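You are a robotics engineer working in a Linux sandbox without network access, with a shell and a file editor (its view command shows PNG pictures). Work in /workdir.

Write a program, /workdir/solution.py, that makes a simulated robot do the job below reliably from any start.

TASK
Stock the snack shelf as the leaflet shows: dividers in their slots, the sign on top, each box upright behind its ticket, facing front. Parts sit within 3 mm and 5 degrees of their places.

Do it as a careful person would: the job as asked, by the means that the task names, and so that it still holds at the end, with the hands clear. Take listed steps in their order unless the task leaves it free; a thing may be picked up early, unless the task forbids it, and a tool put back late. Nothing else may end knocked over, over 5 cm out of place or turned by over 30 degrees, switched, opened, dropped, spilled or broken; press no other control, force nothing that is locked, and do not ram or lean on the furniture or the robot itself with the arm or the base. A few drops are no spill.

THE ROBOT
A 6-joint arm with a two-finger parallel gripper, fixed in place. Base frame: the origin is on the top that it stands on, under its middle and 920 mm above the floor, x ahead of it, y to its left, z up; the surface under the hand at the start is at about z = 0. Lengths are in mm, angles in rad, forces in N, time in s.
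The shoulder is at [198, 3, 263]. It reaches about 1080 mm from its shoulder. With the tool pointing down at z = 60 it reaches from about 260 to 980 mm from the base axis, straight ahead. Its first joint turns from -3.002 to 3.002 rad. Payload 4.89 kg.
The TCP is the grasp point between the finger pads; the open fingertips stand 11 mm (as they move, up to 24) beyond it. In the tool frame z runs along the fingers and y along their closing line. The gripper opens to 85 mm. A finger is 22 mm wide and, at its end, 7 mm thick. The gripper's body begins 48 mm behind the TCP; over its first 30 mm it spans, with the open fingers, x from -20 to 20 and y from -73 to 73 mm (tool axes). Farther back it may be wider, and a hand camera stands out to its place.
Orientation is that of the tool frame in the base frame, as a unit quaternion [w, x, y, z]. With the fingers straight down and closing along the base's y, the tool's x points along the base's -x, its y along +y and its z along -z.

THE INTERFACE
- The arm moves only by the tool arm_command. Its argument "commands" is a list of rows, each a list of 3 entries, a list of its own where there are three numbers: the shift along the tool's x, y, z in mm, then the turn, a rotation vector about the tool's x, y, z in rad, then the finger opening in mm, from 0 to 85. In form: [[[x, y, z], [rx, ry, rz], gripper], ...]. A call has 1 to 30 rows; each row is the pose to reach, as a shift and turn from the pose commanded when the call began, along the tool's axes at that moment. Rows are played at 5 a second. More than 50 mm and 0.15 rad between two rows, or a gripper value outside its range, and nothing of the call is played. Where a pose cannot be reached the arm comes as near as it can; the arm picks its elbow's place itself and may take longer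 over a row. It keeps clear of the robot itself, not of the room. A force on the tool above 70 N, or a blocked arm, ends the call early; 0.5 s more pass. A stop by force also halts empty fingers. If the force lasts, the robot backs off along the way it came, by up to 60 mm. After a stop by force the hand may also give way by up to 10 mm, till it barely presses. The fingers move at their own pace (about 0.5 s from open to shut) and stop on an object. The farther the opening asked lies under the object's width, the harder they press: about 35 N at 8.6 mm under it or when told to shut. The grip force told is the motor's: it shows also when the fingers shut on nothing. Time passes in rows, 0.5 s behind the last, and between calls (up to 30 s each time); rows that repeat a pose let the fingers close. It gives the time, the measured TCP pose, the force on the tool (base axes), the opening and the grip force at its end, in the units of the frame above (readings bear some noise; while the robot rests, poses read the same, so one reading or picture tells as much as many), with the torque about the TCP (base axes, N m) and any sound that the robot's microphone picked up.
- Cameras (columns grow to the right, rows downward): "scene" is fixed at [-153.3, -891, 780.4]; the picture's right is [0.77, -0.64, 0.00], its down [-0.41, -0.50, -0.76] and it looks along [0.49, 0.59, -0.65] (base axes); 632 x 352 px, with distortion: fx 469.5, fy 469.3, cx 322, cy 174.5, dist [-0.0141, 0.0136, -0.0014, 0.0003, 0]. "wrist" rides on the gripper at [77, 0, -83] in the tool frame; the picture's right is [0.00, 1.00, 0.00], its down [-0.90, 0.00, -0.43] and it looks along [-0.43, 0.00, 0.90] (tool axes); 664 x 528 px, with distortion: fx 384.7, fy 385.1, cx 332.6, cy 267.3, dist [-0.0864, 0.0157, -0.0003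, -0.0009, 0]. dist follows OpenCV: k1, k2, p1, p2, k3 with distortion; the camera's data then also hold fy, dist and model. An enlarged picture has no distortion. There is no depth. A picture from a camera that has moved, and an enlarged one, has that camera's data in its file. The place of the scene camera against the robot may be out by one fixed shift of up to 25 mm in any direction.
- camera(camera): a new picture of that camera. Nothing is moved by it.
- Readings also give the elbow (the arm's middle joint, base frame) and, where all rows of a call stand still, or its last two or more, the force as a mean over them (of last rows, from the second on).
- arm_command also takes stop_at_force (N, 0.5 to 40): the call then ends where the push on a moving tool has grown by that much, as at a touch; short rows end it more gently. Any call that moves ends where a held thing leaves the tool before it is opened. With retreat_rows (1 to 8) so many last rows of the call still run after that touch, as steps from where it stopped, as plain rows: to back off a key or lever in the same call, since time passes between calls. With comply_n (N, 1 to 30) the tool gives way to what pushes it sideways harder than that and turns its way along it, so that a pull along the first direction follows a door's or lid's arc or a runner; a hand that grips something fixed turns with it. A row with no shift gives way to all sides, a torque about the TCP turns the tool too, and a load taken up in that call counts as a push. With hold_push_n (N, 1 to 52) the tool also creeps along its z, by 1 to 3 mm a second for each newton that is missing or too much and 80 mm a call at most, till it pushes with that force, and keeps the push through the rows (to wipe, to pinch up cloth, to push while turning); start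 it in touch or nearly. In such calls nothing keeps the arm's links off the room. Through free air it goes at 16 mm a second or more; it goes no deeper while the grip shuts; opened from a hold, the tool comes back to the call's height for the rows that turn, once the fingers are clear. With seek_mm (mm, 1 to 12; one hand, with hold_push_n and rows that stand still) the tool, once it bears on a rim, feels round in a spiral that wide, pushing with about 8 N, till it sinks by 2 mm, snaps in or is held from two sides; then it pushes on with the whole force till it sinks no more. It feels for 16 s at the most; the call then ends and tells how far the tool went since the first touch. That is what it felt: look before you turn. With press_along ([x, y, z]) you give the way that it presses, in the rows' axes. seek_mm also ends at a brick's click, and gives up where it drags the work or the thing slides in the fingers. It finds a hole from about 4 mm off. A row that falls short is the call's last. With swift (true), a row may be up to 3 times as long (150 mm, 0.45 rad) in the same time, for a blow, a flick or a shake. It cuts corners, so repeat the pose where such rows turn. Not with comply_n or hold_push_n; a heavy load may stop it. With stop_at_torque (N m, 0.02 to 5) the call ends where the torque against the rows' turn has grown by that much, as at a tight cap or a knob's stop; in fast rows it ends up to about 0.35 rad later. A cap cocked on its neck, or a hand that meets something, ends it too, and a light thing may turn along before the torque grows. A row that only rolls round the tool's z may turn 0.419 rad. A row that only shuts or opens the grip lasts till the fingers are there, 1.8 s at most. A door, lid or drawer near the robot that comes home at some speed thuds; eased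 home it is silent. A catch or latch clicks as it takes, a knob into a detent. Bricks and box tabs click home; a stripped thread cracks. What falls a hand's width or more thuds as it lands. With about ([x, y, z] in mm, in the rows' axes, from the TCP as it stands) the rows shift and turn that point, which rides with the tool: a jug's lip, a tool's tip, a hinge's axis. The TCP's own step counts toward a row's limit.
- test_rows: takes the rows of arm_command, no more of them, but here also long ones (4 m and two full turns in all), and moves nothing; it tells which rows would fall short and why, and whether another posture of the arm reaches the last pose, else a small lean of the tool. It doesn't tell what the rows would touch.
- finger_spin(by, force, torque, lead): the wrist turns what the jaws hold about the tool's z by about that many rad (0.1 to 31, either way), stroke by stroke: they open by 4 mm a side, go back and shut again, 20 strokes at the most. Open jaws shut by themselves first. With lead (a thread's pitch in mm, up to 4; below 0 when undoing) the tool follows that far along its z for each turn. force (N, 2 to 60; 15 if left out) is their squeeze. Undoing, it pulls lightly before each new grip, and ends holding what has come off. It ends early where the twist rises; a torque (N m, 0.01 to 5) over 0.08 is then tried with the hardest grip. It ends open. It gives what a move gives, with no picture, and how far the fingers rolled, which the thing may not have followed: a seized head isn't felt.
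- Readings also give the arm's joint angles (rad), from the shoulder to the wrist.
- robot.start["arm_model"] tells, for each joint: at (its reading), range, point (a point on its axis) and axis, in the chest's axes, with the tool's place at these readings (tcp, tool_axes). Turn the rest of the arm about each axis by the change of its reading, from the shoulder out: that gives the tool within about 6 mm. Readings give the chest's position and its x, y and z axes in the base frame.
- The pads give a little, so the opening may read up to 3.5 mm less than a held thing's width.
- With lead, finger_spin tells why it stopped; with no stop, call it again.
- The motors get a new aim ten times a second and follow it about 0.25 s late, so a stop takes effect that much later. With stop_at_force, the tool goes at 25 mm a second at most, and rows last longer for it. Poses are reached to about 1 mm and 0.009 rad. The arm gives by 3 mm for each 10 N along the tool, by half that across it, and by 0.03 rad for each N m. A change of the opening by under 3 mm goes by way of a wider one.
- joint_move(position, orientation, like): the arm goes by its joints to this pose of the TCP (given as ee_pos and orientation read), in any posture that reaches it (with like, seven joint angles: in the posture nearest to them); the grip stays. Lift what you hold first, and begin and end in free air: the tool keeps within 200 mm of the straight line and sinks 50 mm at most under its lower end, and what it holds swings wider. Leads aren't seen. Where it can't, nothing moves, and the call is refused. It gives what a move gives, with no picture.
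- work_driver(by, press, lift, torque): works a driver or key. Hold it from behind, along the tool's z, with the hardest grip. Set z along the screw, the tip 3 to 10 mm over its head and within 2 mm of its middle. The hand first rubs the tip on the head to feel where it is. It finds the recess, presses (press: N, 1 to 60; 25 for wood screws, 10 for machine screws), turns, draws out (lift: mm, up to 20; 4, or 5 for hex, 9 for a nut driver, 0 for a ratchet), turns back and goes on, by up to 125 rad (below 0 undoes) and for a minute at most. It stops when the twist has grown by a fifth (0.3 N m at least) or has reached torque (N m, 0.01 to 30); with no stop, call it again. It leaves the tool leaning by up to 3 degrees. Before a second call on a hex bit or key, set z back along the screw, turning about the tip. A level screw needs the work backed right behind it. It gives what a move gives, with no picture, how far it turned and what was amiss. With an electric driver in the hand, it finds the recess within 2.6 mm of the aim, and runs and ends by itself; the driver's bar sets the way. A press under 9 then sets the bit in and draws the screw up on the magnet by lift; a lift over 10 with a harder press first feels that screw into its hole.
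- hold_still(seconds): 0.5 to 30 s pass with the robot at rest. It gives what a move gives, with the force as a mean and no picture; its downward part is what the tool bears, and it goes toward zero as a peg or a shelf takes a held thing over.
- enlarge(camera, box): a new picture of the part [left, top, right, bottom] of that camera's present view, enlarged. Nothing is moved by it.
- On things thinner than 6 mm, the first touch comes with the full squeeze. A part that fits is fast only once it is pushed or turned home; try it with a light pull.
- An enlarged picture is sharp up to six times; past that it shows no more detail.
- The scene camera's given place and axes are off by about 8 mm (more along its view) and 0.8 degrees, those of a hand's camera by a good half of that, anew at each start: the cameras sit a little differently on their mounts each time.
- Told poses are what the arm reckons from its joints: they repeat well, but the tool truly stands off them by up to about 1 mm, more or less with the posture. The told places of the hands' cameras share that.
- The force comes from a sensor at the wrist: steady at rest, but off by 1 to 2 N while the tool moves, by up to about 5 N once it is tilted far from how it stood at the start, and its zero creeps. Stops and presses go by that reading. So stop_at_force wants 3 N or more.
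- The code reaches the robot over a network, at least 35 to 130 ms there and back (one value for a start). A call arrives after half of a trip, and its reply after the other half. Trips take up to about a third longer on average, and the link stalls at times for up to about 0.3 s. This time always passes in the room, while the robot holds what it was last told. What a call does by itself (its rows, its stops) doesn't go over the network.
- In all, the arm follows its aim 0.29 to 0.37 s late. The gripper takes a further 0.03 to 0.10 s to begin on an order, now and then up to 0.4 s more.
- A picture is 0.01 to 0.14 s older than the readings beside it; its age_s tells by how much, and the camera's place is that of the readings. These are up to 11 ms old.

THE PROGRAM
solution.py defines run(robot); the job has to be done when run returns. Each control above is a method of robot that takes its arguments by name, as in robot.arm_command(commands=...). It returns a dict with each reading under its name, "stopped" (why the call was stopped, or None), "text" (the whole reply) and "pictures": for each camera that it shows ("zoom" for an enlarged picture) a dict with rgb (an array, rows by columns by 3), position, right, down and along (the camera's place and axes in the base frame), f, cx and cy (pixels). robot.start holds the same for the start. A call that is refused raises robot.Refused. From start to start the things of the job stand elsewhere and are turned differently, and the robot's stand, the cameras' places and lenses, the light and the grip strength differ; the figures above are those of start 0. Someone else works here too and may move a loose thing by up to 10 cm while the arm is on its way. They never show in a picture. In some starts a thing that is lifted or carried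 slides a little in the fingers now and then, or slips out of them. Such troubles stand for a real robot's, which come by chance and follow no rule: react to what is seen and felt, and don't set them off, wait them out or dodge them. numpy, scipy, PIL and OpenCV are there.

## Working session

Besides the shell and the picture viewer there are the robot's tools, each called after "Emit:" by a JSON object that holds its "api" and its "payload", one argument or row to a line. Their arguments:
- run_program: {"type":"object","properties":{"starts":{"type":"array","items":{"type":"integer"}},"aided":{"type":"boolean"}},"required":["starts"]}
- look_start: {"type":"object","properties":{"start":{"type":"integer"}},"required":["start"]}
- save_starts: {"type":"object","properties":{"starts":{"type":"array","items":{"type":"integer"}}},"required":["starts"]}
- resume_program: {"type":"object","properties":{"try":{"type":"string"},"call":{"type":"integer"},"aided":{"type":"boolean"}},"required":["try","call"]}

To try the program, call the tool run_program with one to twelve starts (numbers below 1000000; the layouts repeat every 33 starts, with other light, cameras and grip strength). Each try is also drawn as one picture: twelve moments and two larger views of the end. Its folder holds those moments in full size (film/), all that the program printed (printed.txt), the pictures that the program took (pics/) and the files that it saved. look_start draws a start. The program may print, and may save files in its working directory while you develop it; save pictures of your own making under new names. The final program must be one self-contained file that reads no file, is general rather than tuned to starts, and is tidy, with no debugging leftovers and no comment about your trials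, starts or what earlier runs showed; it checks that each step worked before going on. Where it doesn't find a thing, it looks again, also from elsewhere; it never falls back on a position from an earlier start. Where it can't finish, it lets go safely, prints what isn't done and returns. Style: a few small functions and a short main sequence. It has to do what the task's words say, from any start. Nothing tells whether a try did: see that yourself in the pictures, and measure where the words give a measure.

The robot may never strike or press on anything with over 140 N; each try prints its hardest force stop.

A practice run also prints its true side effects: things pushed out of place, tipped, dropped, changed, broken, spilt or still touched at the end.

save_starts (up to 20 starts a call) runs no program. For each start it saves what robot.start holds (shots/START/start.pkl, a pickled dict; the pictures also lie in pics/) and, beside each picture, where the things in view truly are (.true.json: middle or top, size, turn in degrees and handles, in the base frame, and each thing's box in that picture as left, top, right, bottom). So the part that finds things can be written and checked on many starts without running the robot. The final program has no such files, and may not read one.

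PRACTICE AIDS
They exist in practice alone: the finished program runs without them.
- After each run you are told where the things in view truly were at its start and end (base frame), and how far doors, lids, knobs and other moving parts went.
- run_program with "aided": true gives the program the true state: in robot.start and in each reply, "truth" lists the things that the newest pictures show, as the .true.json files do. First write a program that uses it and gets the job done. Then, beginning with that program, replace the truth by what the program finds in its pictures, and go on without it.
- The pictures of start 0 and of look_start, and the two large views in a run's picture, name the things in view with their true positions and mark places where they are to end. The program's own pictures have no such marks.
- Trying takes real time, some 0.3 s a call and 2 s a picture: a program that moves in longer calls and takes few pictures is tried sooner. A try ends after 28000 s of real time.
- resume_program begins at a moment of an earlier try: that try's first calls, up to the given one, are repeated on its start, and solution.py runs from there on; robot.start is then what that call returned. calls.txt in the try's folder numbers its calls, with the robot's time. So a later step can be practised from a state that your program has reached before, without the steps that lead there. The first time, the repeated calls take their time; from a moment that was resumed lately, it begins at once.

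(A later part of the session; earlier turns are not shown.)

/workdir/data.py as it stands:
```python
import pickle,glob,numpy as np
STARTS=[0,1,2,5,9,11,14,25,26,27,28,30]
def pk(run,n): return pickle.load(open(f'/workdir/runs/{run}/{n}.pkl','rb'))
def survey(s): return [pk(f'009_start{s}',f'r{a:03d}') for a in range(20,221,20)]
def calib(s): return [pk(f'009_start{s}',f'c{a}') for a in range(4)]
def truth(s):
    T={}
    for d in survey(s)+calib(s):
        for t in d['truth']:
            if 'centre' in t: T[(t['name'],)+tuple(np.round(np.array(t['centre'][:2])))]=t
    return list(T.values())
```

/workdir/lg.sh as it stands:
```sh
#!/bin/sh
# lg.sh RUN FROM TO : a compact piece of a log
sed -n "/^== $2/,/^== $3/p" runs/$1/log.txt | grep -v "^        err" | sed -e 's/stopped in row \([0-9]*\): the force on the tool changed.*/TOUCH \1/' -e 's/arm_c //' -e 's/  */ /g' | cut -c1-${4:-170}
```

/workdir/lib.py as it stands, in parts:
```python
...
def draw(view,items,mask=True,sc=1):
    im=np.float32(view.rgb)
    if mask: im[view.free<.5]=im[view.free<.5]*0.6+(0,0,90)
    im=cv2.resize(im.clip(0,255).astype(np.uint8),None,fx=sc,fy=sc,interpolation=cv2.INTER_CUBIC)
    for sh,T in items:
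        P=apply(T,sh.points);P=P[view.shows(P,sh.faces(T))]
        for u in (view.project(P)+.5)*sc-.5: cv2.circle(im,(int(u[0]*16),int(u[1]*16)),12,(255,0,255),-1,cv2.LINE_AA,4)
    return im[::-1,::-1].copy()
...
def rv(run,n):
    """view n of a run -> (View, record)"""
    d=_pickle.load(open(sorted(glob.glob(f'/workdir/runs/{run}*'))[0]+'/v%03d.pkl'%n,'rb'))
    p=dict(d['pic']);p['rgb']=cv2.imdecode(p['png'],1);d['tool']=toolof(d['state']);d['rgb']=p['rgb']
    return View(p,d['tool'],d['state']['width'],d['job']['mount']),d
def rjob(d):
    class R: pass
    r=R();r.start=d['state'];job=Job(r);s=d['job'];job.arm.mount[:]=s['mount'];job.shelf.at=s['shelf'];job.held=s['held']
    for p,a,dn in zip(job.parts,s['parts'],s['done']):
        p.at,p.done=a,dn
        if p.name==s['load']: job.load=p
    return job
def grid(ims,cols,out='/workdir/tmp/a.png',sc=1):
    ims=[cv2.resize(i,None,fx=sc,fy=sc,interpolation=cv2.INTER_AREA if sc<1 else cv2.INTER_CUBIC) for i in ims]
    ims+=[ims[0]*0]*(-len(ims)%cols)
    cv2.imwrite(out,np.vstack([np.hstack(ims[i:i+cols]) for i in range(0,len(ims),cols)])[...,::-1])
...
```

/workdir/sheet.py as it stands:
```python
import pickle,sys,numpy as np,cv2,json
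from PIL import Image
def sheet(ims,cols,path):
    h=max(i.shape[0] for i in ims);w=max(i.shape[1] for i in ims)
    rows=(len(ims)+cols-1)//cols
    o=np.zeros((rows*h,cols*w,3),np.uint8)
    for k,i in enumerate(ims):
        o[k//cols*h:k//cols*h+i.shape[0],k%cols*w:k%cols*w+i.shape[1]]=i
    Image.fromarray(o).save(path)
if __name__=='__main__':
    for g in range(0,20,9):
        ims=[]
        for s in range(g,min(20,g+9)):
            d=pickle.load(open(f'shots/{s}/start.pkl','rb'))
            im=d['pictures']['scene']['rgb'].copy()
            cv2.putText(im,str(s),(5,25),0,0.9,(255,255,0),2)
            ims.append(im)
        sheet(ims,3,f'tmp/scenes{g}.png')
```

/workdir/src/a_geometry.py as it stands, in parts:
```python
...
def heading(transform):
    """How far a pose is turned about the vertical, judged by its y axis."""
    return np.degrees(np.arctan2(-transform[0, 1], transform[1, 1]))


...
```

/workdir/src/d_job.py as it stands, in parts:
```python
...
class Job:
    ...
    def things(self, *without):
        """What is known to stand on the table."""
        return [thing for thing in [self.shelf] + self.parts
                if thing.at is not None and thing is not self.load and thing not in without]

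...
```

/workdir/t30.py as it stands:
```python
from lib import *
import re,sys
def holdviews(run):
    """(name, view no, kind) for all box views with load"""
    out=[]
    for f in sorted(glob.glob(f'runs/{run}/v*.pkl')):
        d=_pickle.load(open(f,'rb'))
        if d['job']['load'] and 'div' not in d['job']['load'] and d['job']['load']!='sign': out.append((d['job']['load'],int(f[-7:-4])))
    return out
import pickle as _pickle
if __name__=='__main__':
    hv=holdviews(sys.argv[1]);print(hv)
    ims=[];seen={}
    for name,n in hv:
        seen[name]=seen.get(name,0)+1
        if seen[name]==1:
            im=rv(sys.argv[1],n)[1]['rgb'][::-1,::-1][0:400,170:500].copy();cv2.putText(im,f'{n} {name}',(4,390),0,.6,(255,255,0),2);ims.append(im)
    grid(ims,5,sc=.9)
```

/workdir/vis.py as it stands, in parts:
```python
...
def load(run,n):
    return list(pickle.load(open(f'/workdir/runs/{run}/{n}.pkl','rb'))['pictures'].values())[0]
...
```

```bash
cd /workdir && ./lg.sh 023_start23 "front divider 2" "sign" 190 | grep -v "view [0-9]*$" | head -150; ls runs/023_start23 | head -20
```

```text
== front divider 2 (271.9 -305.1 55.9 | -178.4) real 491 cpu 46
 #149 n=13 t=234 [367.7, 258.4, 339.9] F [-0.9, 0.9, 0.7] w 60.5 0.1 
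 #150 joint n=0 t=239 [367.5, 258.6, 339.5] F [-0.6, 1.1, 1.1] w 60.5 0.1 
 plan flip True cost 6.2 span 4 lean 0 tilt 0 tip [ 0. 0. -28.] final True at (271.9 -305.1 55.9 | -178.4)
 #153 n=23 t=244 [272.2, -352.2, 145.8] F [-0.3, 0.6, 0.7] w 60.5 0.1 
 #156 n=3 t=246 [272.1, -305.1, 145.5] F [-0.3, 0.4, 0.6] w 60.5 0.1 
 fit sightings [-0.6 0.4 1.5] 0.68 [-0.6 0.4 1.5] 0.68
 fit top [ 0.7 -0.1 -0.5] support 0.86
 #158 n=2 t=248 [272.2, -305.2, 145.5] F [-0.1, 0.1, 0.0] w 15.6 0.1 
 #159 n=20 t=253 [272.0, -305.9, 52.6] F [-0.2, 0.2, 1.0] w 15.6 0.1 
 #160 n=3 t=254 [272.0, -305.9, 52.6] F [0.1, 0.1, 0.7] w 4.1 21.2 
 SQUEEZE 4 4.1 21.2
 #161 n=5 t=256 [272.0, -305.8, 77.0] F [-0.3, 0.2, -0.1] w 4.1 21.2 
 #163 n=25 t=262 [338.3, -25.1, 189.3] F [0.0, -0.8, 0.3] w 4.1 21.1 
 #164 n=8 t=264 [323.2, 36.2, 142.1] F [0.0, 0.1, 0.3] w 0.0 20.4 stopped in row 8: the held thing left the tool; the commanded pose is now the measured one heard: thud
!! TROUBLE front divider 2 stopped in row 8: the held thing left the tool; the commanded pose is now the measured one
 #165 n=3 t=265 [323.1, 36.3, 142.0] F [-0.3, 0.3, 0.4] w 13.9 0.0 
 #166 n=7 t=268 [322.9, 36.1, 201.5] F [-0.1, -0.3, 0.4] w 13.9 0.0 
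== front divider 2 None real 541 cpu 47
 #168 n=22 t=273 [369.2, 257.7, 340.5] F [-0.9, 1.7, 1.0] w 13.9 0.1 
 #169 joint n=0 t=278 [369.4, 257.4, 340.6] F [-1.1, 1.9, 1.4] w 13.9 0.0 
 #171 n=11 t=281 [342.5, -6.8, 339.2] F [0.6, -1.5, -0.5] w 85.3 0.0 
 #174 n=5 t=283 [502.0, 11.9, 339.1] F [0.1, -1.9, -0.8] w 85.3 0.0 
 #177 n=5 t=285 [483.1, 169.4, 341.0] F [0.6, -1.9, -0.4] w 85.3 0.0 
 #180 n=5 t=287 [325.5, 151.1, 339.4] F [0.9, -1.3, 0.1] w 85.3 0.0 
 cands r 190
 #183 n=20 t=294 [159.4, -441.5, 341.4] F [0.4, -0.8, -0.2] w 85.3 0.0 
 #186 n=5 t=296 [302.2, -360.4, 340.1] F [0.1, -1.5, -0.6] w 85.3 0.2 
 #189 n=5 t=298 [407.6, -234.4, 339.5] F [0.3, -1.8, -1.1] w 85.3 0.0 
 #192 n=5 t=300 [462.5, -81.8, 340.6] F [0.1, -2.0, -1.0] w 85.3 0.0 
 #195 n=5 t=302 [462.5, 81.7, 339.8] F [0.2, -2.2, -0.4] w 85.3 0.0 
 #198 n=5 t=304 [407.0, 235.1, 340.2] F [0.6, -1.5, -0.7] w 85.3 0.0 
 #201 n=5 t=306 [302.2, 359.9, 340.0] F [0.7, -1.0, -0.6] w 85.3 0.1 
 #204 n=5 t=308 [160.3, 441.7, 340.3] F [0.1, 0.0, 0.4] w 85.3 0.0 
 #207 n=5 t=310 [-0.3, 470.2, 339.5] F [-0.3, 0.7, 0.5] w 85.3 0.1 
 cands r 750 0.57 (52, 34, 4) (494.4 -450.5 26.3 | -90.4) t2; 0.50 (52, 34, 4) (496.9 -598.4 6.4 | -90.2) t2; 0.49 (52, 34, 4) (498.3 -460.0 5.7 | 88.6) t3; 0.48 (52, 34, 4) (497.2 -575.0 5.
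 #210 n=25 t=320 [553.0, -62.2, 261.1] F [0.8, -1.5, -0.7] w 85.3 0.0 
 #211 n=11 t=323 [405.6, -429.8, 232.0] F [0.7, -1.7, -1.0] w 85.3 0.1 
 #214 n=5 t=324 [523.7, -536.9, 229.9] F [0.4, -1.2, -0.3] w 85.3 0.1 
 #217 n=5 t=327 [630.8, -418.8, 229.9] F [-0.3, -1.4, -0.8] w 85.3 0.0 
 #220 n=5 t=328 [512.8, -311.5, 230.2] F [0.4, -1.9, -1.1] w 85.3 0.0 
 cands r 40
 #223 n=9 t=332 [410.6, -565.5, 229.8] F [0.7, -1.1, -0.9] w 85.3 0.0 
 #226 n=5 t=334 [513.6, -688.4, 230.3] F [0.5, -1.3, -0.5] w 85.3 0.1 
 #229 n=5 t=336 [636.7, -587.4, 230.2] F [0.1, -2.0, -0.7] w 85.3 0.0 
 #232 n=5 t=338 [534.0, -463.3, 230.3] F [0.2, -1.2, -0.4] w 85.3 0.0 
 cands r 40
 #235 n=11 t=342 [191.1, -526.3, 340.3] F [0.2, -0.5, -0.6] w 85.3 0.2 
 #238 n=6 t=344 [359.5, -429.2, 340.3] F [0.3, -1.7, -0.3] w 85.3 0.2 
 #241 n=6 t=346 [485.2, -279.5, 340.0] F [0.5, -1.9, -0.9] w 85.3 0.0 
 #244 n=6 t=348 [551.8, -97.5, 339.7] F [0.4, -2.0, -0.6] w 85.3 0.1 
 #247 n=6 t=350 [551.3, 97.8, 340.0] F [0.5, -2.1, -0.6] w 85.3 0.2 
 #250 n=6 t=353 [486.0, 279.7, 339.8] F [-0.3, -1.7, -0.2] w 85.3 0.0 
 #253 n=6 t=355 [360.0, 429.2, 340.9] F [0.1, -0.8, 0.1] w 85.3 0.2 
 #256 n=6 t=357 [190.9, 525.3, 340.4] F [-0.1, -0.3, 0.3] w 85.3 0.1 
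 #259 n=6 t=359 [0.1, 559.8, 339.1] F [-0.6, 0.9, 0.9] w 85.3 0.0 
 cands r 750 0.51 (52, 34, 4) (643.0 -553.9 80.9 | -77.0) t2; 0.51 (52, 34, 4) (637.8 -532.4 81.6 | -77.0) t2; 0.50 (52, 34, 4) (297.2 -731.7 29.2 | -90.0) t3; 0.50 (34, 4, 52) (319.4 119.9 
 #262 n=25 t=369 [647.1, 197.1, 280.3] F [0.2, -1.3, 0.0] w 85.3 0.1 
 #263 n=21 t=370 [664.7, 142.5, 276.3] F [-3.1, 0.1, 1.1] w 85.3 0.1 stopped in row 4: the force on the tool passed its limit at 70 N (the readings are from after the stop); the commanded po
 #265 n=24 t=372 [666.6, 134.2, 277.3] F [0.0, -1.6, -0.3] w 82.3 1.7 stopped in row 3: the force on the tool passed its limit at 81 N (the readings are from after the stop); the commanded p
 #267 n=20 t=373 [668.0, 128.6, 278.9] F [-0.5, -1.1, -0.6] w 84.7 1.6 stopped in row 3: the force on the tool passed its limit at 70 N (the readings are from after the stop); the commanded 
 #269 n=16 t=374 [667.8, 123.9, 279.0] F [-2.4, -0.8, 0.4] w 84.7 0.1 stopped in row 2: the force on the tool passed its limit at 70 N (the readings are from after the stop); the commanded p
!! TROUBLE front divider 2 there is no way to look at it
 #270 n=7 t=376 [668.6, 123.5, 338.4] F [0.2, -1.7, -0.9] w 85.3 0.0 
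== front divider 3 (270.7 -275.4 56.0 | -177.1) real 704 cpu 62
 plan flip False cost 7.2 span 4 lean 0 tilt 10 tip [ -2.7 0. -30.1] final True at (270.7 -275.4 56.0 | -177.1)
 #273 n=25 t=382 [492.7, -211.6, 232.3] F [-0.2, 1.4, 0.9] w 59.8 0.1 
 #274 n=20 t=387 [271.3, -322.5, 146.3] F [0.2, 0.4, 0.7] w 59.8 0.2 
 #277 n=3 t=388 [268.3, -275.8, 146.3] F [0.0, 0.2, 0.9] w 59.8 0.2 
 fit sightings [-0.4 0.8 0.7] 0.60
 fit top [ 1. -0.1 -0.2] support 0.80
 #279 n=2 t=390 [268.5, -276.1, 146.3] F [-0.6, 0.3, 1.0] w 18.4 0.0 
 #280 n=21 t=395 [268.6, -275.8, 49.9] F [-0.6, 0.6, 1.2] w 18.4 0.0 
 #281 n=3 t=397 [268.5, -275.8, 49.9] F [-0.3, 0.9, 0.9] w 4.1 20.9 
 SQUEEZE 4 4.1 20.9
 #282 n=5 t=399 [268.7, -276.2, 74.8] F [-0.6, 0.7, 0.4] w 4.1 20.7 
 #284 n=25 t=404 [328.1, -83.3, 186.0] F [-0.1, 0.7, -0.1] w 4.1 21.4 
 #285 n=8 t=407 [324.7, -38.1, 116.9] F [-0.3, 0.4, 0.2] w 4.1 21.0 
 fit track_shelf [-0.1 -0.2 -0. 0. 0. 0. ] support 0.69 (377.9 -14.0 0.5 | -88.7)
 #287 n=8 t=409 [325.2, -39.2, 88.4] F [-0.1, 0.5, 0.1] w 4.1 21.3 
 #288 n=22 t=411 [325.3, -38.8, 79.9] F [-0.2, 0.8, 0.4] w 4.1 21.7 TOUCH 8
 SEEK the tool went since the first touch: [-1.1, 0.2, -26.2]
 #289 n=10 t=417 [324.3, -38.5, 53.5] F [-0.5, 1.0, 1.9] w 4.1 21.2 stopped in row 10: it sank and bears again, or is held from two sides; the commanded pose is now the measured one 
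 lower miss [-0.8 0.1 -0.9 -0.6 0.2 -0. ] True
 #290 n=3 t=418 [324.5, -38.6, 53.6] F [0.0, 0.9, -0.1] w 9.9 0.1 
 #291 n=6 t=420 [324.1, -38.4, 109.1] F [-0.2, 0.4, 0.1] w 9.9 0.0 
 #293 n=3 t=422 [325.5, -39.1, 145.7] F [0.0, 0.6, 0.2] w 59.5 0.0 
 fit verify [ 0.9 0. -0.2] 0.80 [ 0.9 0. -0.2] 0.80
 in_place True
== front divider 4 (273.7 -365.2 56.0 | -179.3) real 780 cpu 63
 plan flip False cost 4.0 span 4 lean 0 tilt 0 tip [ -0. 0. -32.] final True at (273.7 -365.2 56.0 | -179.3)
 #297 n=9 t=425 [273.4, -317.6, 146.0] F [-0.3, 0.5, 0.6] w 59.5 0.1 
 #300 n=3 t=426 [273.0, -365.6, 146.0] F [-0.1, 0.6, 0.7] w 59.5 0.1 
 fit sightings [0.3 0.7 0.2] 0.54 [0.3 0.8 0. ] 0.53
 fit top [ 0.9 -0. 0. ] support 0.89
 #302 n=2 t=428 [273.1, -365.4, 146.0] F [-0.2, 0.9, 0.4] w 16.0 0.1 
 #303 n=21 t=432 [272.6, -365.7, 48.6] F [-0.3, 0.5, 0.7] w 16.0 0.0 
 #304 n=3 t=434 [272.6, -365.7, 48.6] F [-0.8, 0.4, 1.1] w 4.1 20.7 
 SQUEEZE 4 4.1 20.7
 #305 n=5 t=436 [272.7, -365.7, 73.5] F [0.1, 0.6, 0.3] w 4.1 21.2 
 #307 n=25 t=442 [327.9, -177.6, 183.7] F [-0.7, 0.3, 0.8] w 4.1 21.2 
 #308 n=8 t=444 [326.1, -134.6, 115.1] F [-0.1, 0.8, 1.4] w 4.1 20.6 
 held truth - belief [-0.3 -0.3 0.5] 91.0 0
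 fit track_shelf [ 0.5 0.2 -0. 0. 0. -0. ] support 0.81 (378.1 -14.5 0.5 | -88.7)
 #310 n=8 t=446 [326.1, -135.8, 87.3] F [-0.4, 0.3, 0.9] w 4.1 21.2 
 #311 n=21 t=450 [325.5, -135.6, 52.5] F [-0.9, 0.6, 3.1] w 4.1 21.0 TOUCH 17
 lower miss [-0.3 0. -0.5 0.1 0.3 -0. ] True
 #312 n=3 t=452 [325.5, -135.7, 52.5] F [-0.8, 0.6, 0.5] w 9.9 0.1 
 #313 n=6 t=454 [325.5, -135.6, 107.3] F [0.0, 0.5, 0.4] w 9.9 0.2 
 #315 n=3 t=455 [325.1, -135.6, 145.9] F [0.2, 0.3, 0.5] w 60.5 0.0 
 fit verify [-0.4 0.2 0.8] 0.78 [-0.4 0.2 0.8] 0.78
 in_place True
== front divider 2 None real 836 cpu 63
 #318 n=25 t=461 [308.1, -159.1, 268.9] F [-0.3, 1.2, 0.5] w 85.3 0.1 
 #319 n=15 t=465 [296.4, -172.7, 339.5] F [0.6, -1.4, -1.0] w 85.3 0.1 
 #322 n=5 t=467 [444.4, -234.1, 340.5] F [0.4, -1.6, -0.6] w 85.3 0.1 
 #325 n=5 t=469 [505.3, -85.7, 339.5] F [0.5, -2.0, -1.0] w 85.3 0.0 
 #328 n=5 t=470 [358.4, -25.0, 340.0] F [0.5, -1.4, -0.4] w 85.3 0.1 
 cands r 190 0.41 (52, 34, 4) (343.1 -292.6 79.4 | 89.7) t1; 0.32 (52, 34, 4) (343.1 -276.6 78.3 | -89.8) t5; 0.32 (52, 34, 4) (165.3 -217.7 26.6 | 6.4) t5; 0.28 (52, 34, 4) (156.3 -216.7 7.
 #331 n=9 t=475 [252.2, -275.2, 230.9] F [0.2, -0.9, -0.4] w 85.3 0.0 
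 #334 n=5 t=477 [374.7, -378.1, 229.5] F [0.1, -1.0, -0.4] w 85.3 0.1 
 #337 n=5 t=479 [479.2, -256.8, 230.7] F [0.5, -1.7, -1.3] w 85.3 0.0 
 #340 n=5 t=481 [356.4, -153.8, 230.2] F [0.3, -1.6, -0.4] w 85.3 0.1 
 cands r 40 0.34 (52, 34, 4) (342.2 -293.8 79.5 | -90.3) t2; 0.31 (52, 34, 4) (333.3 -285.5 80.4 | -0.7) t3; 0.25 (52, 34, 4) (342.2 -282.8 80.0 | -89.4) t3; 0.25 (52, 34, 4) (315.7 -275.8 1
 #343 n=5 t=484 [252.6, -261.7, 230.1] F [-0.2, -1.3, -0.9] w 85.3 0.1 
 #346 n=5 t=486 [377.4, -362.0, 229.9] F [0.1, -1.4, -0.2] w 85.3 0.1 
 #349 n=5 t=488 [476.7, -236.5, 230.4] F [-0.1, -1.7, -0.5] w 85.3 0.0 
 #352 n=5 t=490 [352.7, -137.4, 229.5] F [0.6, -1.5, -0.9] w 85.3 0.1 
 cands r 40 0.34 (52, 34, 4) (342.2 -293.3 79.1 | -90.3) t2; 0.32 (52, 34, 4) (318.5 -266.4 9.7 | 2.3) t5; 0.28 (52, 34, 4) (333.5 -285.3 80.1 | -0.4) t3;
 #355 n=12 t=494 [160.9, -442.2, 340.3] F [0.5, -0.4, -0.4] w 85.3 0.1 
 #358 n=5 t=496 [303.1, -359.6, 339.8] F [0.4, -1.1, -0.8] w 85.3 0.1 
 #361 n=5 t=498 [406.6, -235.1, 339.3] F [0.2, -1.4, -0.4] w 85.3 0.0 
 #364 n=5 t=500 [462.7, -81.3, 340.0] F [0.8, -1.8, -0.5] w 85.3 0.1 
 #367 n=5 t=502 [463.1, 81.1, 340.2] F [0.3, -1.7, -0.8] w 85.3 0.1 
 #370 n=5 t=504 [407.3, 235.5, 340.4] F [0.2, -1.2, -0.3] w 85.3 0.2 
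 #373 n=5 t=506 [302.0, 359.7, 339.8] F [-0.1, -1.0, -0.1] w 85.3 0.0 
 #376 n=5 t=508 [160.8, 442.2, 339.9] F [-0.4, -0.3, 0.1] w 85.3 0.2 
 #379 n=5 t=510 [-0.4, 469.6, 339.9] F [-0.6, 0.8, 0.0] w 85.3 0.1 
 cands r 750 0.57 (52, 34, 4) (-77.7 -709.2 5.7 | -91.1) t2; 0.47 (52, 34, 4) (594.4 -542.9 28.2 | -77.1) t3; 0.47 (52, 34, 4) (585.9 -482.8 6.7 | -76.8) t3; 0.44 (52, 34, 4) (297.5 -732.1 2
 #382 n=25 t=520 [548.9, 5.8, 287.0] F [0.4, -1.5, -0.5] w 85.3 0.0 
 #383 n=25 t=526 [9.7, -625.5, 235.3] F [-0.1, 0.4, -0.8] w 85.3 0.0 
 #384 n=4 t=527 [-113.9, -624.3, 230.8] F [-0.3, 0.2, 0.1] w 85.3 0.1 
 #387 n=5 t=529 [-130.7, -783.8, 229.6] F [-0.6, 0.4, -0.3] w 85.3 0.1 
 #390 n=5 t=531 [27.9, -801.5, 230.0] F [-0.4, 0.0, -0.6] w 85.3 0.0 
 #393 n=5 t=533 [46.0, -641.8, 230.7] F [-0.2, -0.4, 0.2] w 85.3 0.1 
 cands r 40 0.32 (52, 34, 4) (-37.1 -730.5 -2.2 | 85.3) t6;
 #396 n=14 t=538 [505.0, -521.9, 228.1] F [0.3, -1.6, -1.3] w 85.3 0.1 
 #399 n=5 t=540 [622.6, -630.1, 229.5] F [0.3, -1.0, -0.5] w 85.3 0.1 
 #402 n=5 t=542 [730.5, -511.3, 230.7] F [0.0, -2.6, 0.0] w 85.3 0.0 
 #405 n=5 t=544 [612.9, -404.4, 229.8] F [0.6, -1.9, -1.2] w 85.3 0.1 
calls.txt
film
film.png
log.txt
pics
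printed.txt
solution.py
v001.pkl
v002.pkl
v003.pkl
v004.pkl
v005.pkl
v006.pkl
v007.pkl
v008.pkl
v009.pkl
v010.pkl
v011.pkl
v012.pkl
v013.pkl
```

```bash
cd /workdir && cat t37.py && python3 t37.py 022 023 | tail -40; ./lg.sh 023_start22 "mints" "toffee" 190 | head -60
```

```text
"""y error of boxes before and after release, against the true shelf"""
from t30 import *
import pickle as _pickle
import os
R={}
for run in sorted(r for r in os.listdir('runs') if r[:3] in sys.argv[1:]):
    hv=holdviews(run);ns={n for _,n in hv};row=[]
    TS=None
    for f in sorted(glob.glob(f'runs/{run}/v*.pkl'))[:14]:
        TS=next((t for t in _pickle.load(open(f,'rb'))['truth'] if 'stepped' in t['name']),TS)
    for name,n in hv:
        if n+1 in ns or not os.path.exists(f'runs/{run}/v%03d.pkl'%(n+1)): continue
        v,d=rv(run,n+1);j=rjob(d);p=[p for p in j.parts if p.name==name][0];T=j.shelf.at@p.place
        if norm(d['tool'][:2,3]-T[:2,3])>90: continue
        d0=rv(run,n)[1];H=d0['tool']@d0['job']['held']
        tr,t0=([t for t in x['truth'] if name[:3] in t['name'] and 'yaw' in t] for x in (d,d0))
        if not tr or not t0: continue
        S=pose(*TS['centre'][:2],0,heading(T));c=apply(S@p.place,np.array([0,0,-p.size[2]/2]))
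        e=(np.array(tr[0]['centre'])-c)@T[:3,:3];b=(np.array(t0[0]['centre'])-apply(H,np.array([0,0,-p.size[2]/2])))@T[:3,:3]
        foot=apply(inv(T),apply(H,np.array([0,0,-p.size[2]])))
        w,s=fit_top(p,T,v,j.screens(p));sh=(j.shelf.at-S)[:3,3]@T[:3,:3]
        if norm(e)<6: R.setdefault(name[:3],[]).append((e[1],offset(T,w)[1],sh[1],foot[1],b[1],t0[0].get('tilt',0),e[0],foot[2]+p.size[2]));row.append('%s %.1f/%.1f/%.1f'%(name[:3],e[1],offset(T,w)[1],sh[1]))
    print(run[6:],*row)
print('true y, seen y, shelf belief err, believed foot y, held truth-belief y, tilt, true x, foot z')
for k in R: print(k,len(R[k]),np.mean(R[k],0),np.std(R[k],0)[[0,1,2,6]])
art1 pre -0.0/-0.2/-0.2 waf 1.5/1.2/0.4 coc 2.5/2.4/0.1 gum 1.5/1.6/0.2 tof 0.4/-0.0/-0.1 fig 0.7/1.2/-0.4 alm 0.6/0.8/-0.1
art15 pre 0.1/0.8/0.1 waf 1.2/1.7/0.0 coc 1.2/2.4/-0.1 gum 0.7/1.6/0.3 tof 2.2/0.9/0.3 fig 0.5/1.1/-0.1 alm 2.9/-0.6/0.3
art16 pre -0.8/0.1/-0.3 waf 0.2/1.1/-0.3 coc 2.3/1.9/-0.3 gum -0.8/0.1/-0.3 min 0.8/1.4/-0.0 tof 1.1/1.4/0.6
art17 pre -0.9/1.0/-1.0 waf 0.1/1.9/-0.8 coc 1.9/1.8/-0.5 gum -0.4/0.8/-0.7 min 0.5/1.5/-0.5 tof 0.7/1.5/-0.5 fig 0.5/1.1/-0.7 alm 0.3/1.1/-0.4
art18 pre -1.5/-0.9/-1.0 waf -0.6/1.4/-1.4 coc -0.0/1.2/-1.3 gum -0.2/1.0/-1.2 min 1.5/1.9/-0.9 tof -0.3/0.5/-0.9 fig 0.5/0.7/-0.5 alm -1.4/-1.1/-0.5
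art19 pre 0.3/0.5/-0.1 waf 1.5/1.7/0.1 coc 2.4/2.4/0.3 gum 0.4/0.5/-0.1 min 2.9/1.9/0.0 tof 0.8/1.4/0.1 alm 0.6/0.0/0.5
art20 pre -0.3/-0.2/-1.2 coc 0.3/1.6/-1.1 min 0.6/0.3/-0.9 tof 0.3/1.0/-1.0 alm 0.5/0.6/-1.1
art21 pre -0.6/-0.2/-0.2 waf 0.6/1.0/-0.6 coc 0.0/1.0/-0.3 gum -0.9/-0.4/-0.4 min 0.3/0.7/-0.3 tof 0.0/0.3/-0.3 fig -2.7/0.6/-0.6 alm -0.4/0.1/-0.6
art1 pre 0.1/-0.6/0.5 waf 0.7/0.8/0.2 coc 2.6/1.2/0.2 gum 0.1/-0.5/0.2 min 1.6/1.6/0.3 tof 1.1/1.7/-0.0 fig 2.1/2.0/-0.3 alm 1.1/1.0/-0.0
art15 pre 0.8/1.1/0.0 waf 2.0/0.7/0.4 coc 1.2/1.4/0.6 gum 0.6/0.4/0.8 min 1.2/1.2/0.6 tof 1.2/1.9/0.3 fig 2.6/2.2/0.7 alm 1.1/0.6/0.9
art16 pre 0.5/0.0/0.0 waf 0.3/0.2/0.1 coc 1.3/0.7/0.0 gum -0.5/-0.3/-0.0 min 1.1/0.5/0.8 tof 1.2/0.8/0.7 fig 0.8/0.6/0.8 alm 1.3/0.6/0.9
art18 pre -0.9/-0.4/-0.7 waf 0.7/0.7/-1.0 coc -0.1/-0.3/-0.1 gum -0.6/0.1/-0.5 min 0.9/0.1/-0.3 tof -0.5/-0.9/-0.4 fig 0.4/0.9/-0.2 alm -0.3/-0.3/-0.0
art19 pre -0.9/-0.4/-0.4 waf 1.5/1.1/0.0 coc 2.4/0.9/0.2 gum 1.2/0.5/-0.2 min 1.8/1.6/-0.2 tof 1.8/-0.2/0.1 fig 2.1/1.8/-0.2 alm 1.9/1.1/1.0
art20 pre -1.3/-0.3/-1.5 waf -0.7/-1.4/-1.5 coc 1.3/1.1/-1.0 gum 0.9/0.8/-1.1 min -0.4/-0.0/-1.1 tof 0.4/1.2/-1.0 fig -0.0/-1.2/-1.2 alm -1.5/-0.4/-1.3
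art22 pre 0.7/0.9/0.6 waf 1.0/0.8/0.6 coc 2.9/1.5/0.8 oat 2.1/0.6/0.9 gum 1.8/1.2/0.7 tof 2.6/1.9/0.8 fig 2.9/1.5/0.8 alm 1.0/-0.0/0.7 min 1.5/0.9/0.6
art23 pre 1.0/1.4/0.8 waf 2.1/-0.1/1.2 coc 2.5/0.9/1.4 gum 1.6/-1.0/1.0 min 2.8/0.2/0.6 tof 2.1/-0.1/0.8 fig 2.3/1.7/1.0 alm 2.7/0.4/1.3
true y, seen y, shelf belief err, believed foot y, held truth-belief y, tilt, true x, foot z
pre 16 [-0.23  0.16 -0.27  0.24 -0.12  0.12  0.66  0.84] [0.75 0.67 0.62 0.58]
waf 15 [ 0.8   0.86 -0.17  0.03  0.08  8.93  0.13  3.  ] [0.83 0.81 0.73 0.73]
coc 16 [ 1.54  1.38 -0.07 -0.02  0.16  8.88 -0.07  3.09] [1.02 0.69 0.68 0.52]
gum 15 [ 0.38  0.43 -0.08  0.02  0.21  6.87 -0.17  2.11] [0.88 0.74 0.62 0.73]
tof 16 [ 0.95  0.82 -0.03  0.3   0.17  7.    0.07  2.68] [0.87 0.8  0.61 1.05]
fig 13 [ 0.98  1.1  -0.07  0.08 -0.08  6.85  0.03  2.  ] [1.41 0.83 0.66 1.11]
alm 15 [ 0.69  0.25  0.11 -0.09  0.16  6.53 -0.23  2.58] [1.23 0.64 0.75 0.79]
min 14 [ 1.23  0.99 -0.08  0.19  0.06  7.07 -0.12  2.3 ] [0.87 0.66 0.61 0.82]
oat 1 [ 2.09  0.57  0.92 -0.3   0.19  9.    0.39  2.89] [0. 0. 0. 0.]
== mints (87.6 406.9 73.8 | -51.6) real 1180 cpu 73
 plan flip True cost 11.3 span 30 lean 7 tilt 0 tip [ 0. 0. -32.] final True at (87.6 406.9 73.8 | -51.6)
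 #416 n=8 t=657 [87.5, 406.4, 146.0] F [-1.4, 0.0, 0.9] w 60.0 0.1 
 #417 view 80
 fit sightings [-0.4 -0.8 -0.2] 0.87 [-0.3 -0.8 -0.4] 0.87
 fit top [-0.2 0.3 0.2] support 0.93
 #418 n=2 t=658 [86.9, 407.2, 146.1] F [-1.1, 0.0, 0.6] w 37.2 0.1 
 #419 n=18 t=662 [87.1, 406.8, 85.9] F [-1.3, 0.1, 0.6] w 37.2 0.1 TOUCH 15
!! TROUBLE mints TOUCH 15
 #420 n=7 t=664 [87.5, 406.9, 146.4] F [-1.5, -0.2, 0.6] w 37.2 0.1 
== mints (86.8 407.1 74.0 | -51.7) real 1195 cpu 75
 plan flip True cost 10.8 span 30 lean 7 tilt 0 tip [ 0. 0. -28.] final True at (86.8 407.1 74.0 | -51.7)
 #423 n=2 t=667 [86.9, 407.6, 145.3] F [-0.9, 0.2, 0.7] w 60.0 0.1 
 #424 view 81
 fit sightings [-0.2 -0.4 -0.1] 0.84 [-0.2 -0.4 -0.1] 0.84
 fit top [ 0.5 0.3 -0.1] support 0.93
 #425 n=2 t=668 [86.6, 406.4, 145.2] F [-1.2, 0.5, 0.5] w 39.1 0.0 
 #426 n=17 t=672 [87.1, 406.5, 85.7] F [-1.3, 0.0, 0.6] w 39.1 0.1 TOUCH 15
!! TROUBLE mints TOUCH 15
 #427 n=6 t=674 [87.3, 406.5, 146.0] F [-1.3, 0.2, 0.5] w 39.1 0.1 
== toffee (126.8 459.3 69.8 | -142.5) real 1207 cpu 77
== mints (86.9 406.8 74.1 | -51.8) real 1390 cpu 85
 plan flip True cost 6.2 span 30 lean 7 tilt 0 tip [ 0. 0. -40.] final True at (86.9 406.8 74.1 | -51.8)
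 #501 n=25 t=791 [433.8, -37.7, 257.4] F [-0.9, -0.1, 0.8] w 60.0 0.1 
 #502 n=25 t=796 [85.6, 406.6, 146.3] F [-0.6, -0.1, 0.8] w 60.0 0.1 
 #503 view 98
 fit sightings [-0.2 -0.4 0.8] 0.90 [-0.2 -0.4 0.8] 0.90
 fit top [ 0. 0.1 -0.8] support 0.92
 #504 n=2 t=798 [86.3, 406.8, 146.5] F [-0.5, -0.4, 0.4] w 44.1 0.1 
 #505 n=19 t=802 [86.7, 406.0, 57.2] F [-0.4, -0.3, 1.1] w 44.1 0.1 
 #506 n=3 t=804 [86.7, 406.1, 57.3] F [-0.3, -0.1, 1.0] w 29.3 3.7 
 #507 n=3 t=806 [86.7, 406.0, 57.4] F [-0.4, -0.2, 1.2] w 28.3 8.7 
 SQUEEZE 3.6000000000000014 28.3 8.7
 #508 view 99
 held truth - belief [ 0.8 0.4 -0.1] -51.0 0
 #509 n=5 t=807 [86.6, 406.4, 82.2] F [-0.8, -0.1, -0.3] w 28.3 8.8 
 #511 n=13 t=810 [179.0, 195.1, 177.6] F [-0.7, -0.3, 0.3] w 28.3 9.2 
 #512 view 100
 held truth - belief [ 1. -0.2 -0.5] -44.0 7
 TRUTH mint box [87.0, 407.0, 39.0] -51.0 -> [181.0, 197.0, 159.0] -44.0 7
 fit check_hold [0. 0. 0.] marks 139
 fit track_shelf [ 0.1 -0. -0.1 0. -0. -0.1] support 0.78 (289.5 173.4 -0.9 | -44.3)
 #513 n=13 t=814 [179.7, 194.8, 126.4] F [-0.7, -0.1, 0.3] w 28.3 9.2 
 #514 n=15 t=818 [179.4, 195.2, 76.8] F [-0.8, 0.0, 0.1] w 28.3 9.4 TOUCH 15
 #515 view 101
 held truth - belief [ 0.6 -0.3 -0.7] -44.0 7
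 TRUTH mint box [181.0, 197.0, 159.0] -44.0 -> [181.0, 197.0, 58.0] -44.0 7
 fit check_hold [-0. 0.1 -0. ] marks 103
 lower miss [-0.1 0.1 1.1 0. 0. 0.4] True
 #516 n=3 t=820 [179.4, 195.2, 76.8] F [-0.5, 0.2, 1.0] w 39.1 0.4 
 #517 n=6 t=822 [179.2, 195.2, 131.8] F [-0.8, 0.0, 0.5] w 39.1 0.1 
 #519 n=4 t=823 [183.5, 200.7, 168.7] F [-0.6, -0.5, 0.6] w 60.0 0.0 
 #520 view 102
 TRUTH mint box [181.0, 197.0, 58.0] -44.0 -> [184.0, 201.0, 57.0] -44.0 0
 fit verify [ 0.8 0.9 -0.6] support 0.91
 in_place True
END real 1451 cpu 89
```

```bash
cd /workdir && cat > t39.py <<'E'
from lib import *
ims=[]
for n in (80,81,98):
    v,d=rv('023_start22',n);j=rjob(d)
    ims.append(draw(v,[(t.shape,t.at) for t in j.things()]))
    print(n,d['tool'][:3,3],heading(d['tool']),d['state']['joint angles'])
    for t in d['truth']: print('   ',t['name'],t.get('centre'),t.get('yaw'),t.get('size'))
grid(ims,3,sc=.9)
E
python3 t39.py
```

```text
80 [ 87.5 406.4 146. ] -51.59147979355695 [1.164, 0.457, 0.0, 1.827, -0.857, -1.564, -1.077]
    stepped snack shelf [289.0, 173.0, 56.0] -44.0 [406.0, 153.0, 112.0]
    gummy box [132.0, 252.0, 52.0] -44.0 [54.0, 30.0, 60.0]
    shelf divider [338.0, 51.0, 34.0] 136.0 [4.0, 34.0, 52.0]
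    mint box [86.0, 407.0, 39.0] -52.0 [78.0, 30.0, 70.0]
    shelf divider [269.0, 118.0, 34.0] 136.0 [4.0, 34.0, 52.0]
    toffee box [126.0, 459.0, 37.0] -143.0 [66.0, 30.0, 66.0]
    shelf divider [229.0, 261.0, 90.0] 136.0 [4.0, 34.0, 52.0]
    fig roll box [522.0, -21.0, 41.0] -49.0 [88.0, 30.0, 74.0]
    shelf divider [283.0, 209.0, 90.0] 136.0 [4.0, 34.0, 52.0]
    almond box [619.0, -112.0, 38.0] -34.0 [72.0, 30.0, 68.0]
    pretzel box [196.0, 293.0, 128.0] -45.0 [88.0, 30.0, 100.0]
    shelf divider [153.0, 231.0, 34.0] 136.0 [4.0, 34.0, 52.0]
    wafer box [256.0, 235.0, 126.0] -44.0 [66.0, 30.0, 96.0]
    shelf divider [341.0, 152.0, 90.0] 136.0 [4.0, 34.0, 52.0]
    cocoa box [313.0, 182.0, 130.0] -44.0 [72.0, 30.0, 104.0]
    shelf divider [214.0, 171.0, 34.0] 136.0 [4.0, 34.0, 52.0]
81 [ 86.9 407.6 145.3] -51.59245738118244 [1.169, 0.457, 0.0, 1.826, -0.852, -1.569, -1.072]
    stepped snack shelf [289.0, 173.0, 56.0] -44.0 [406.0, 153.0, 112.0]
    gummy box [132.0, 252.0, 52.0] -44.0 [54.0, 30.0, 60.0]
    shelf divider [338.0, 51.0, 34.0] 136.0 [4.0, 34.0, 52.0]
    mint box [86.0, 407.0, 39.0] -52.0 [78.0, 30.0, 70.0]
    shelf divider [269.0, 118.0, 34.0] 136.0 [4.0, 34.0, 52.0]
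    toffee box [126.0, 459.0, 37.0] -143.0 [66.0, 30.0, 66.0]
    shelf divider [229.0, 261.0, 90.0] 136.0 [4.0, 34.0, 52.0]
    fig roll box [522.0, -21.0, 41.0] -49.0 [88.0, 30.0, 74.0]
    shelf divider [283.0, 209.0, 90.0] 136.0 [4.0, 34.0, 52.0]
    almond box [619.0, -112.0, 38.0] -34.0 [72.0, 30.0, 68.0]
    pretzel box [196.0, 293.0, 128.0] -45.0 [88.0, 30.0, 100.0]
    shelf divider [153.0, 231.0, 34.0] 136.0 [4.0, 34.0, 52.0]
    wafer box [256.0, 235.0, 126.0] -44.0 [66.0, 30.0, 96.0]
    shelf divider [341.0, 152.0, 90.0] 136.0 [4.0, 34.0, 52.0]
    cocoa box [313.0, 182.0, 130.0] -44.0 [72.0, 30.0, 104.0]
    shelf divider [214.0, 171.0, 34.0] 136.0 [4.0, 34.0, 52.0]
98 [ 85.6 406.6 146.3] -51.95142931801217 [1.173, 0.457, 0.0, 1.824, -0.86, -1.571, -1.063]
    stepped snack shelf [289.0, 173.0, 56.0] -44.0 [406.0, 153.0, 112.0]
    gummy box [132.0, 252.0, 52.0] -44.0 [54.0, 30.0, 60.0]
    shelf divider [338.0, 51.0, 34.0] 136.0 [4.0, 34.0, 52.0]
    mint box [86.0, 407.0, 39.0] -52.0 [78.0, 30.0, 70.0]
    shelf divider [269.0, 118.0, 34.0] 136.0 [4.0, 34.0, 52.0]
    toffee box [242.0, 146.0, 55.0] -44.0 [66.0, 30.0, 66.0]
    shelf divider [229.0, 261.0, 90.0] 136.0 [4.0, 34.0, 52.0]
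    fig roll box [304.0, 86.0, 59.0] -44.0 [88.0, 30.0, 74.0]
    shelf divider [283.0, 209.0, 90.0] 136.0 [4.0, 34.0, 52.0]
    almond box [366.0, 23.0, 56.0] -44.0 [72.0, 30.0, 68.0]
    pretzel box [196.0, 293.0, 128.0] -45.0 [88.0, 30.0, 100.0]
    shelf divider [153.0, 231.0, 34.0] 136.0 [4.0, 34.0, 52.0]
    wafer box [256.0, 235.0, 126.0] -44.0 [66.0, 30.0, 96.0]
    shelf divider [341.0, 152.0, 90.0] 136.0 [4.0, 34.0, 52.0]
    cocoa box [313.0, 182.0, 130.0] -44.0 [72.0, 30.0, 104.0]
    shelf divider [215.0, 170.0, 34.0] 136.0 [4.0, 34.0, 52.0]
```

View /workdir/tmp/a.png

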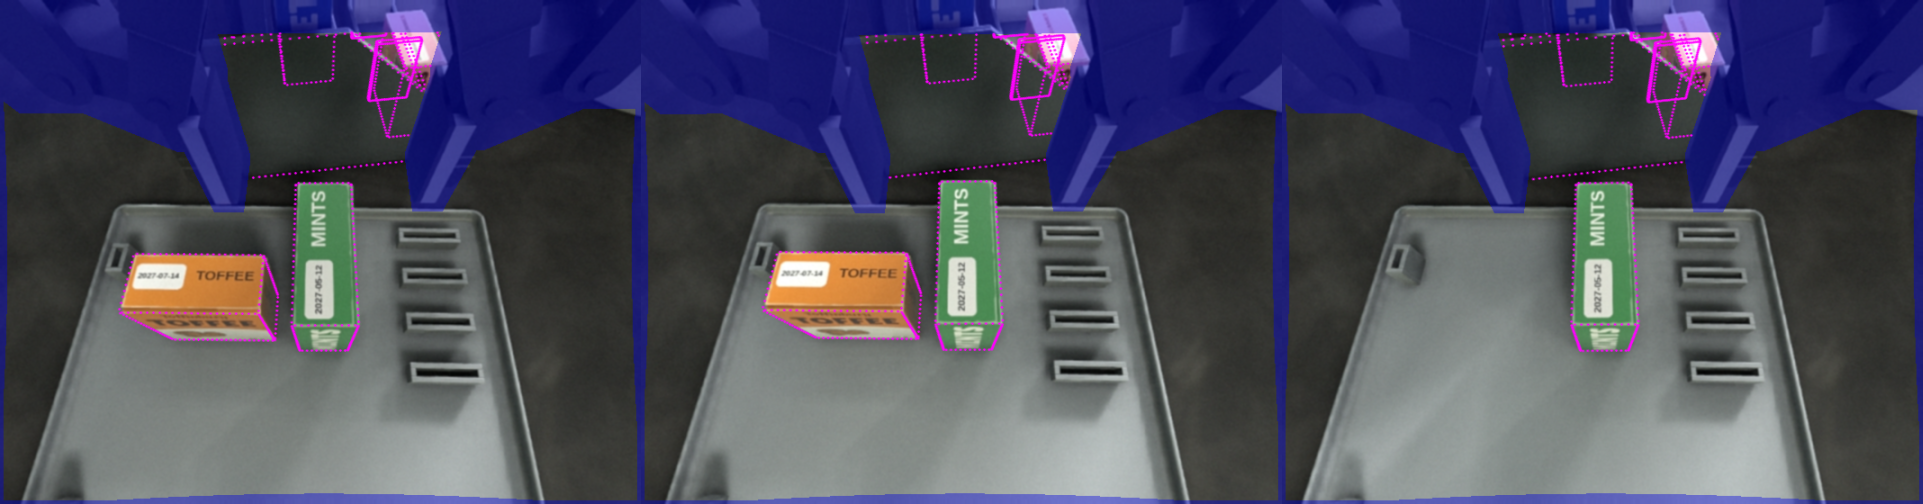

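```bash
cd /workdir && for f in runs/*/log.txt; do awk -v f=$(basename $(dirname $f)) '/^== /{cur=$2" "$3" "$4} /held thing left/ && /^   #/ && (/ w 0\.[0-9] / || /thud/) {sub(/stopped in row.*measured one/,""); print f, cur, "|", $0}' $f; done | cut -c1-170; ls runs | wc -l; ls runs | cut -c1-3 | uniq -c | tr '\n' ' '
```

```text
011_start4 front divider 2 |    #144 arm_c n=10 t=259 [295.1, 84.7, 176.0] F [0.1, -1.5, -0.8] w 0.0 22.9  
018_start12 sign (452.8 379.8 |    #233 arm_c n=14 t=357 [472.6, 326.6, 257.5] F [-0.6, 0.6, -1.3] w 0.0 19.3  
018_start25 front divider 4 |    #218 arm_c n=10 t=346 [270.7, -292.4, 90.3] F [0.2, -0.2, 0.2] w 0.0 32.3  
020_start0 almonds (358.9 -576.3 |    #458 arm_c n=25 t=786 [457.5, -148.2, 192.1] F [0.2, 0.2, 0.6] w 24.8 0.2   heard: thud
022_start16 almonds (352.7 -378.9 |    #502 arm_c n=24 t=852 [531.0, 70.9, 224.5] F [-0.4, -0.4, -1.6] w 24.8 0.0   heard: thud
023_start15 back divider 4 |    #157 arm_c n=4 t=301 [366.4, -141.4, 176.7] F [-0.6, -0.1, 0.7] w 0.0 20.4  
023_start23 front divider 2 |    #164 arm_c n=8 t=264 [323.2, 36.2, 142.1] F [0.0, 0.1, 0.3] w 0.0 20.4   heard: thud
59
      1 002       1 004       1 005       1 006       1 007       1 008      12 009       1 010       1 011       1 012       3 013       2 014       1 015       1 016       2 017       8 018       1 019       4 020       8 022       8 023 
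```

```bash
cd /workdir && cat data.py | head -30; python3 - <<'E'
import json,glob,collections
names=collections.Counter()
for s in range(33):
    out=[]
    for f in glob.glob(f'shots/{s}/pics/*scene*.true.json')+glob.glob(f'shots/{s}/*scene*.true.json'):
        d=json.load(open(f))
        d=d if isinstance(d,list) else d.get('things',d)
        for t in d:
            names[t['name']]+=1
            if 'leaf' in t['name'] or 'instr' in t['name'] or 'plan' in t['name']: out.append((t['name'],t.get('centre'),t.get('size'),t.get('yaw')))
    print(s,out)
print(names)
E
grep -n "enlarge" *.py tmp/src_v1/*.py | head
```

```text
import pickle,glob,numpy as np
STARTS=[0,1,2,5,9,11,14,25,26,27,28,30]
def pk(run,n): return pickle.load(open(f'/workdir/runs/{run}/{n}.pkl','rb'))
def survey(s): return [pk(f'009_start{s}',f'r{a:03d}') for a in range(20,221,20)]
def calib(s): return [pk(f'009_start{s}',f'c{a}') for a in range(4)]
def truth(s):
    T={}
    for d in survey(s)+calib(s):
        for t in d['truth']:
            if 'centre' in t: T[(t['name'],)+tuple(np.round(np.array(t['centre'][:2])))]=t
    return list(T.values())
0 []
1 []
2 [('snack shelf leaflet', [583.0, -379.0, 133.0], [420.0, 193.0, 265.0], -90.0)]
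3 []
4 []
5 []
6 []
7 []
8 []
9 []
10 []
11 []
12 []
13 []
14 []
15 []
16 []
17 []
18 []
19 []
20 []
21 []
22 []
23 []
24 []
25 []
26 []
27 []
28 []
29 []
30 []
31 []
32 []
Counter({'shelf divider': 226, 'stepped snack shelf': 33, 'fig roll box': 33, 'almond box': 33, 'wafer box': 33, 'cocoa box': 33, 'pretzel box': 32, 'gummy box': 31, 'mint box': 31, 'toffee box': 30, 'oat box': 6, 'cheese bite box': 1, 'header sign': 1, 'snack shelf leaflet': 1, 'stock tray': 1, 'can of tuna': 1, 'kettle corn box': 1, 'sponge': 1})
dev.py:28:        o=s.r.camera(camera=cam) if zoom is None else s.r.enlarge(camera=cam,box=zoom)
solution.py:1200:            if name == "camera" or name == "enlarge":
tmp/src_v1/z_debug.py:20:            if name == "camera" or name == "enlarge":
```

```bash
cd /workdir && cat > t40.py <<'E'
import pickle,glob,os,numpy as np
seen={}
for run in sorted(os.listdir('runs')):
    s=int(run.split('start')[1])%33
    if s in seen and len(seen[s])>3: continue
    T=seen.setdefault(s,{})
    for f in sorted(glob.glob(f'runs/{run}/*.pkl'))[:14]:
        try: d=pickle.load(open(f,'rb'))
        except Exception: continue
        if not isinstance(d,dict): continue
        for t in d.get('truth') or []:
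            if 'centre' in t and 'box' not in t['name'] and 'divider' not in t['name'] and 'sign' not in t['name']: T[t['name']+str(int(t['centre'][1])//100)]=t
for s in sorted(seen):
    print(s,*['%s%s%s/%s'%(k[:9],[int(x) for x in t['centre'][:2]],[int(x) for x in t['size']],t.get('yaw')) for k,t in seen[s].items()])
E
python3 t40.py | cut -c1-420; ls runs/009_start0 | head -30
```

```text
0 stepped s[328, -171][406, 153, 112]/86.0
1 stepped s[277, 185][406, 153, 112]/-49.0
c0.pkl
c1.pkl
c2.pkl
c3.pkl
calls.txt
film
film.png
pics
printed.txt
r000.pkl
r020.pkl
r040.pkl
r060.pkl
r080.pkl
r100.pkl
r120.pkl
r140.pkl
r160.pkl
r180.pkl
r200.pkl
r220.pkl
solution.pyTraceback (most recent call last):
  File "/workdir/t40.py", line 14, in <module>
    print(s,*['%s%s%s/%s'%(k[:9],[int(x) for x in t['centre'][:2]],[int(x) for x in t['size']],t.get('yaw')) for k,t in seen[s].items()])
                                                                                    ~^^^^^^^^
KeyError: 'size'
```

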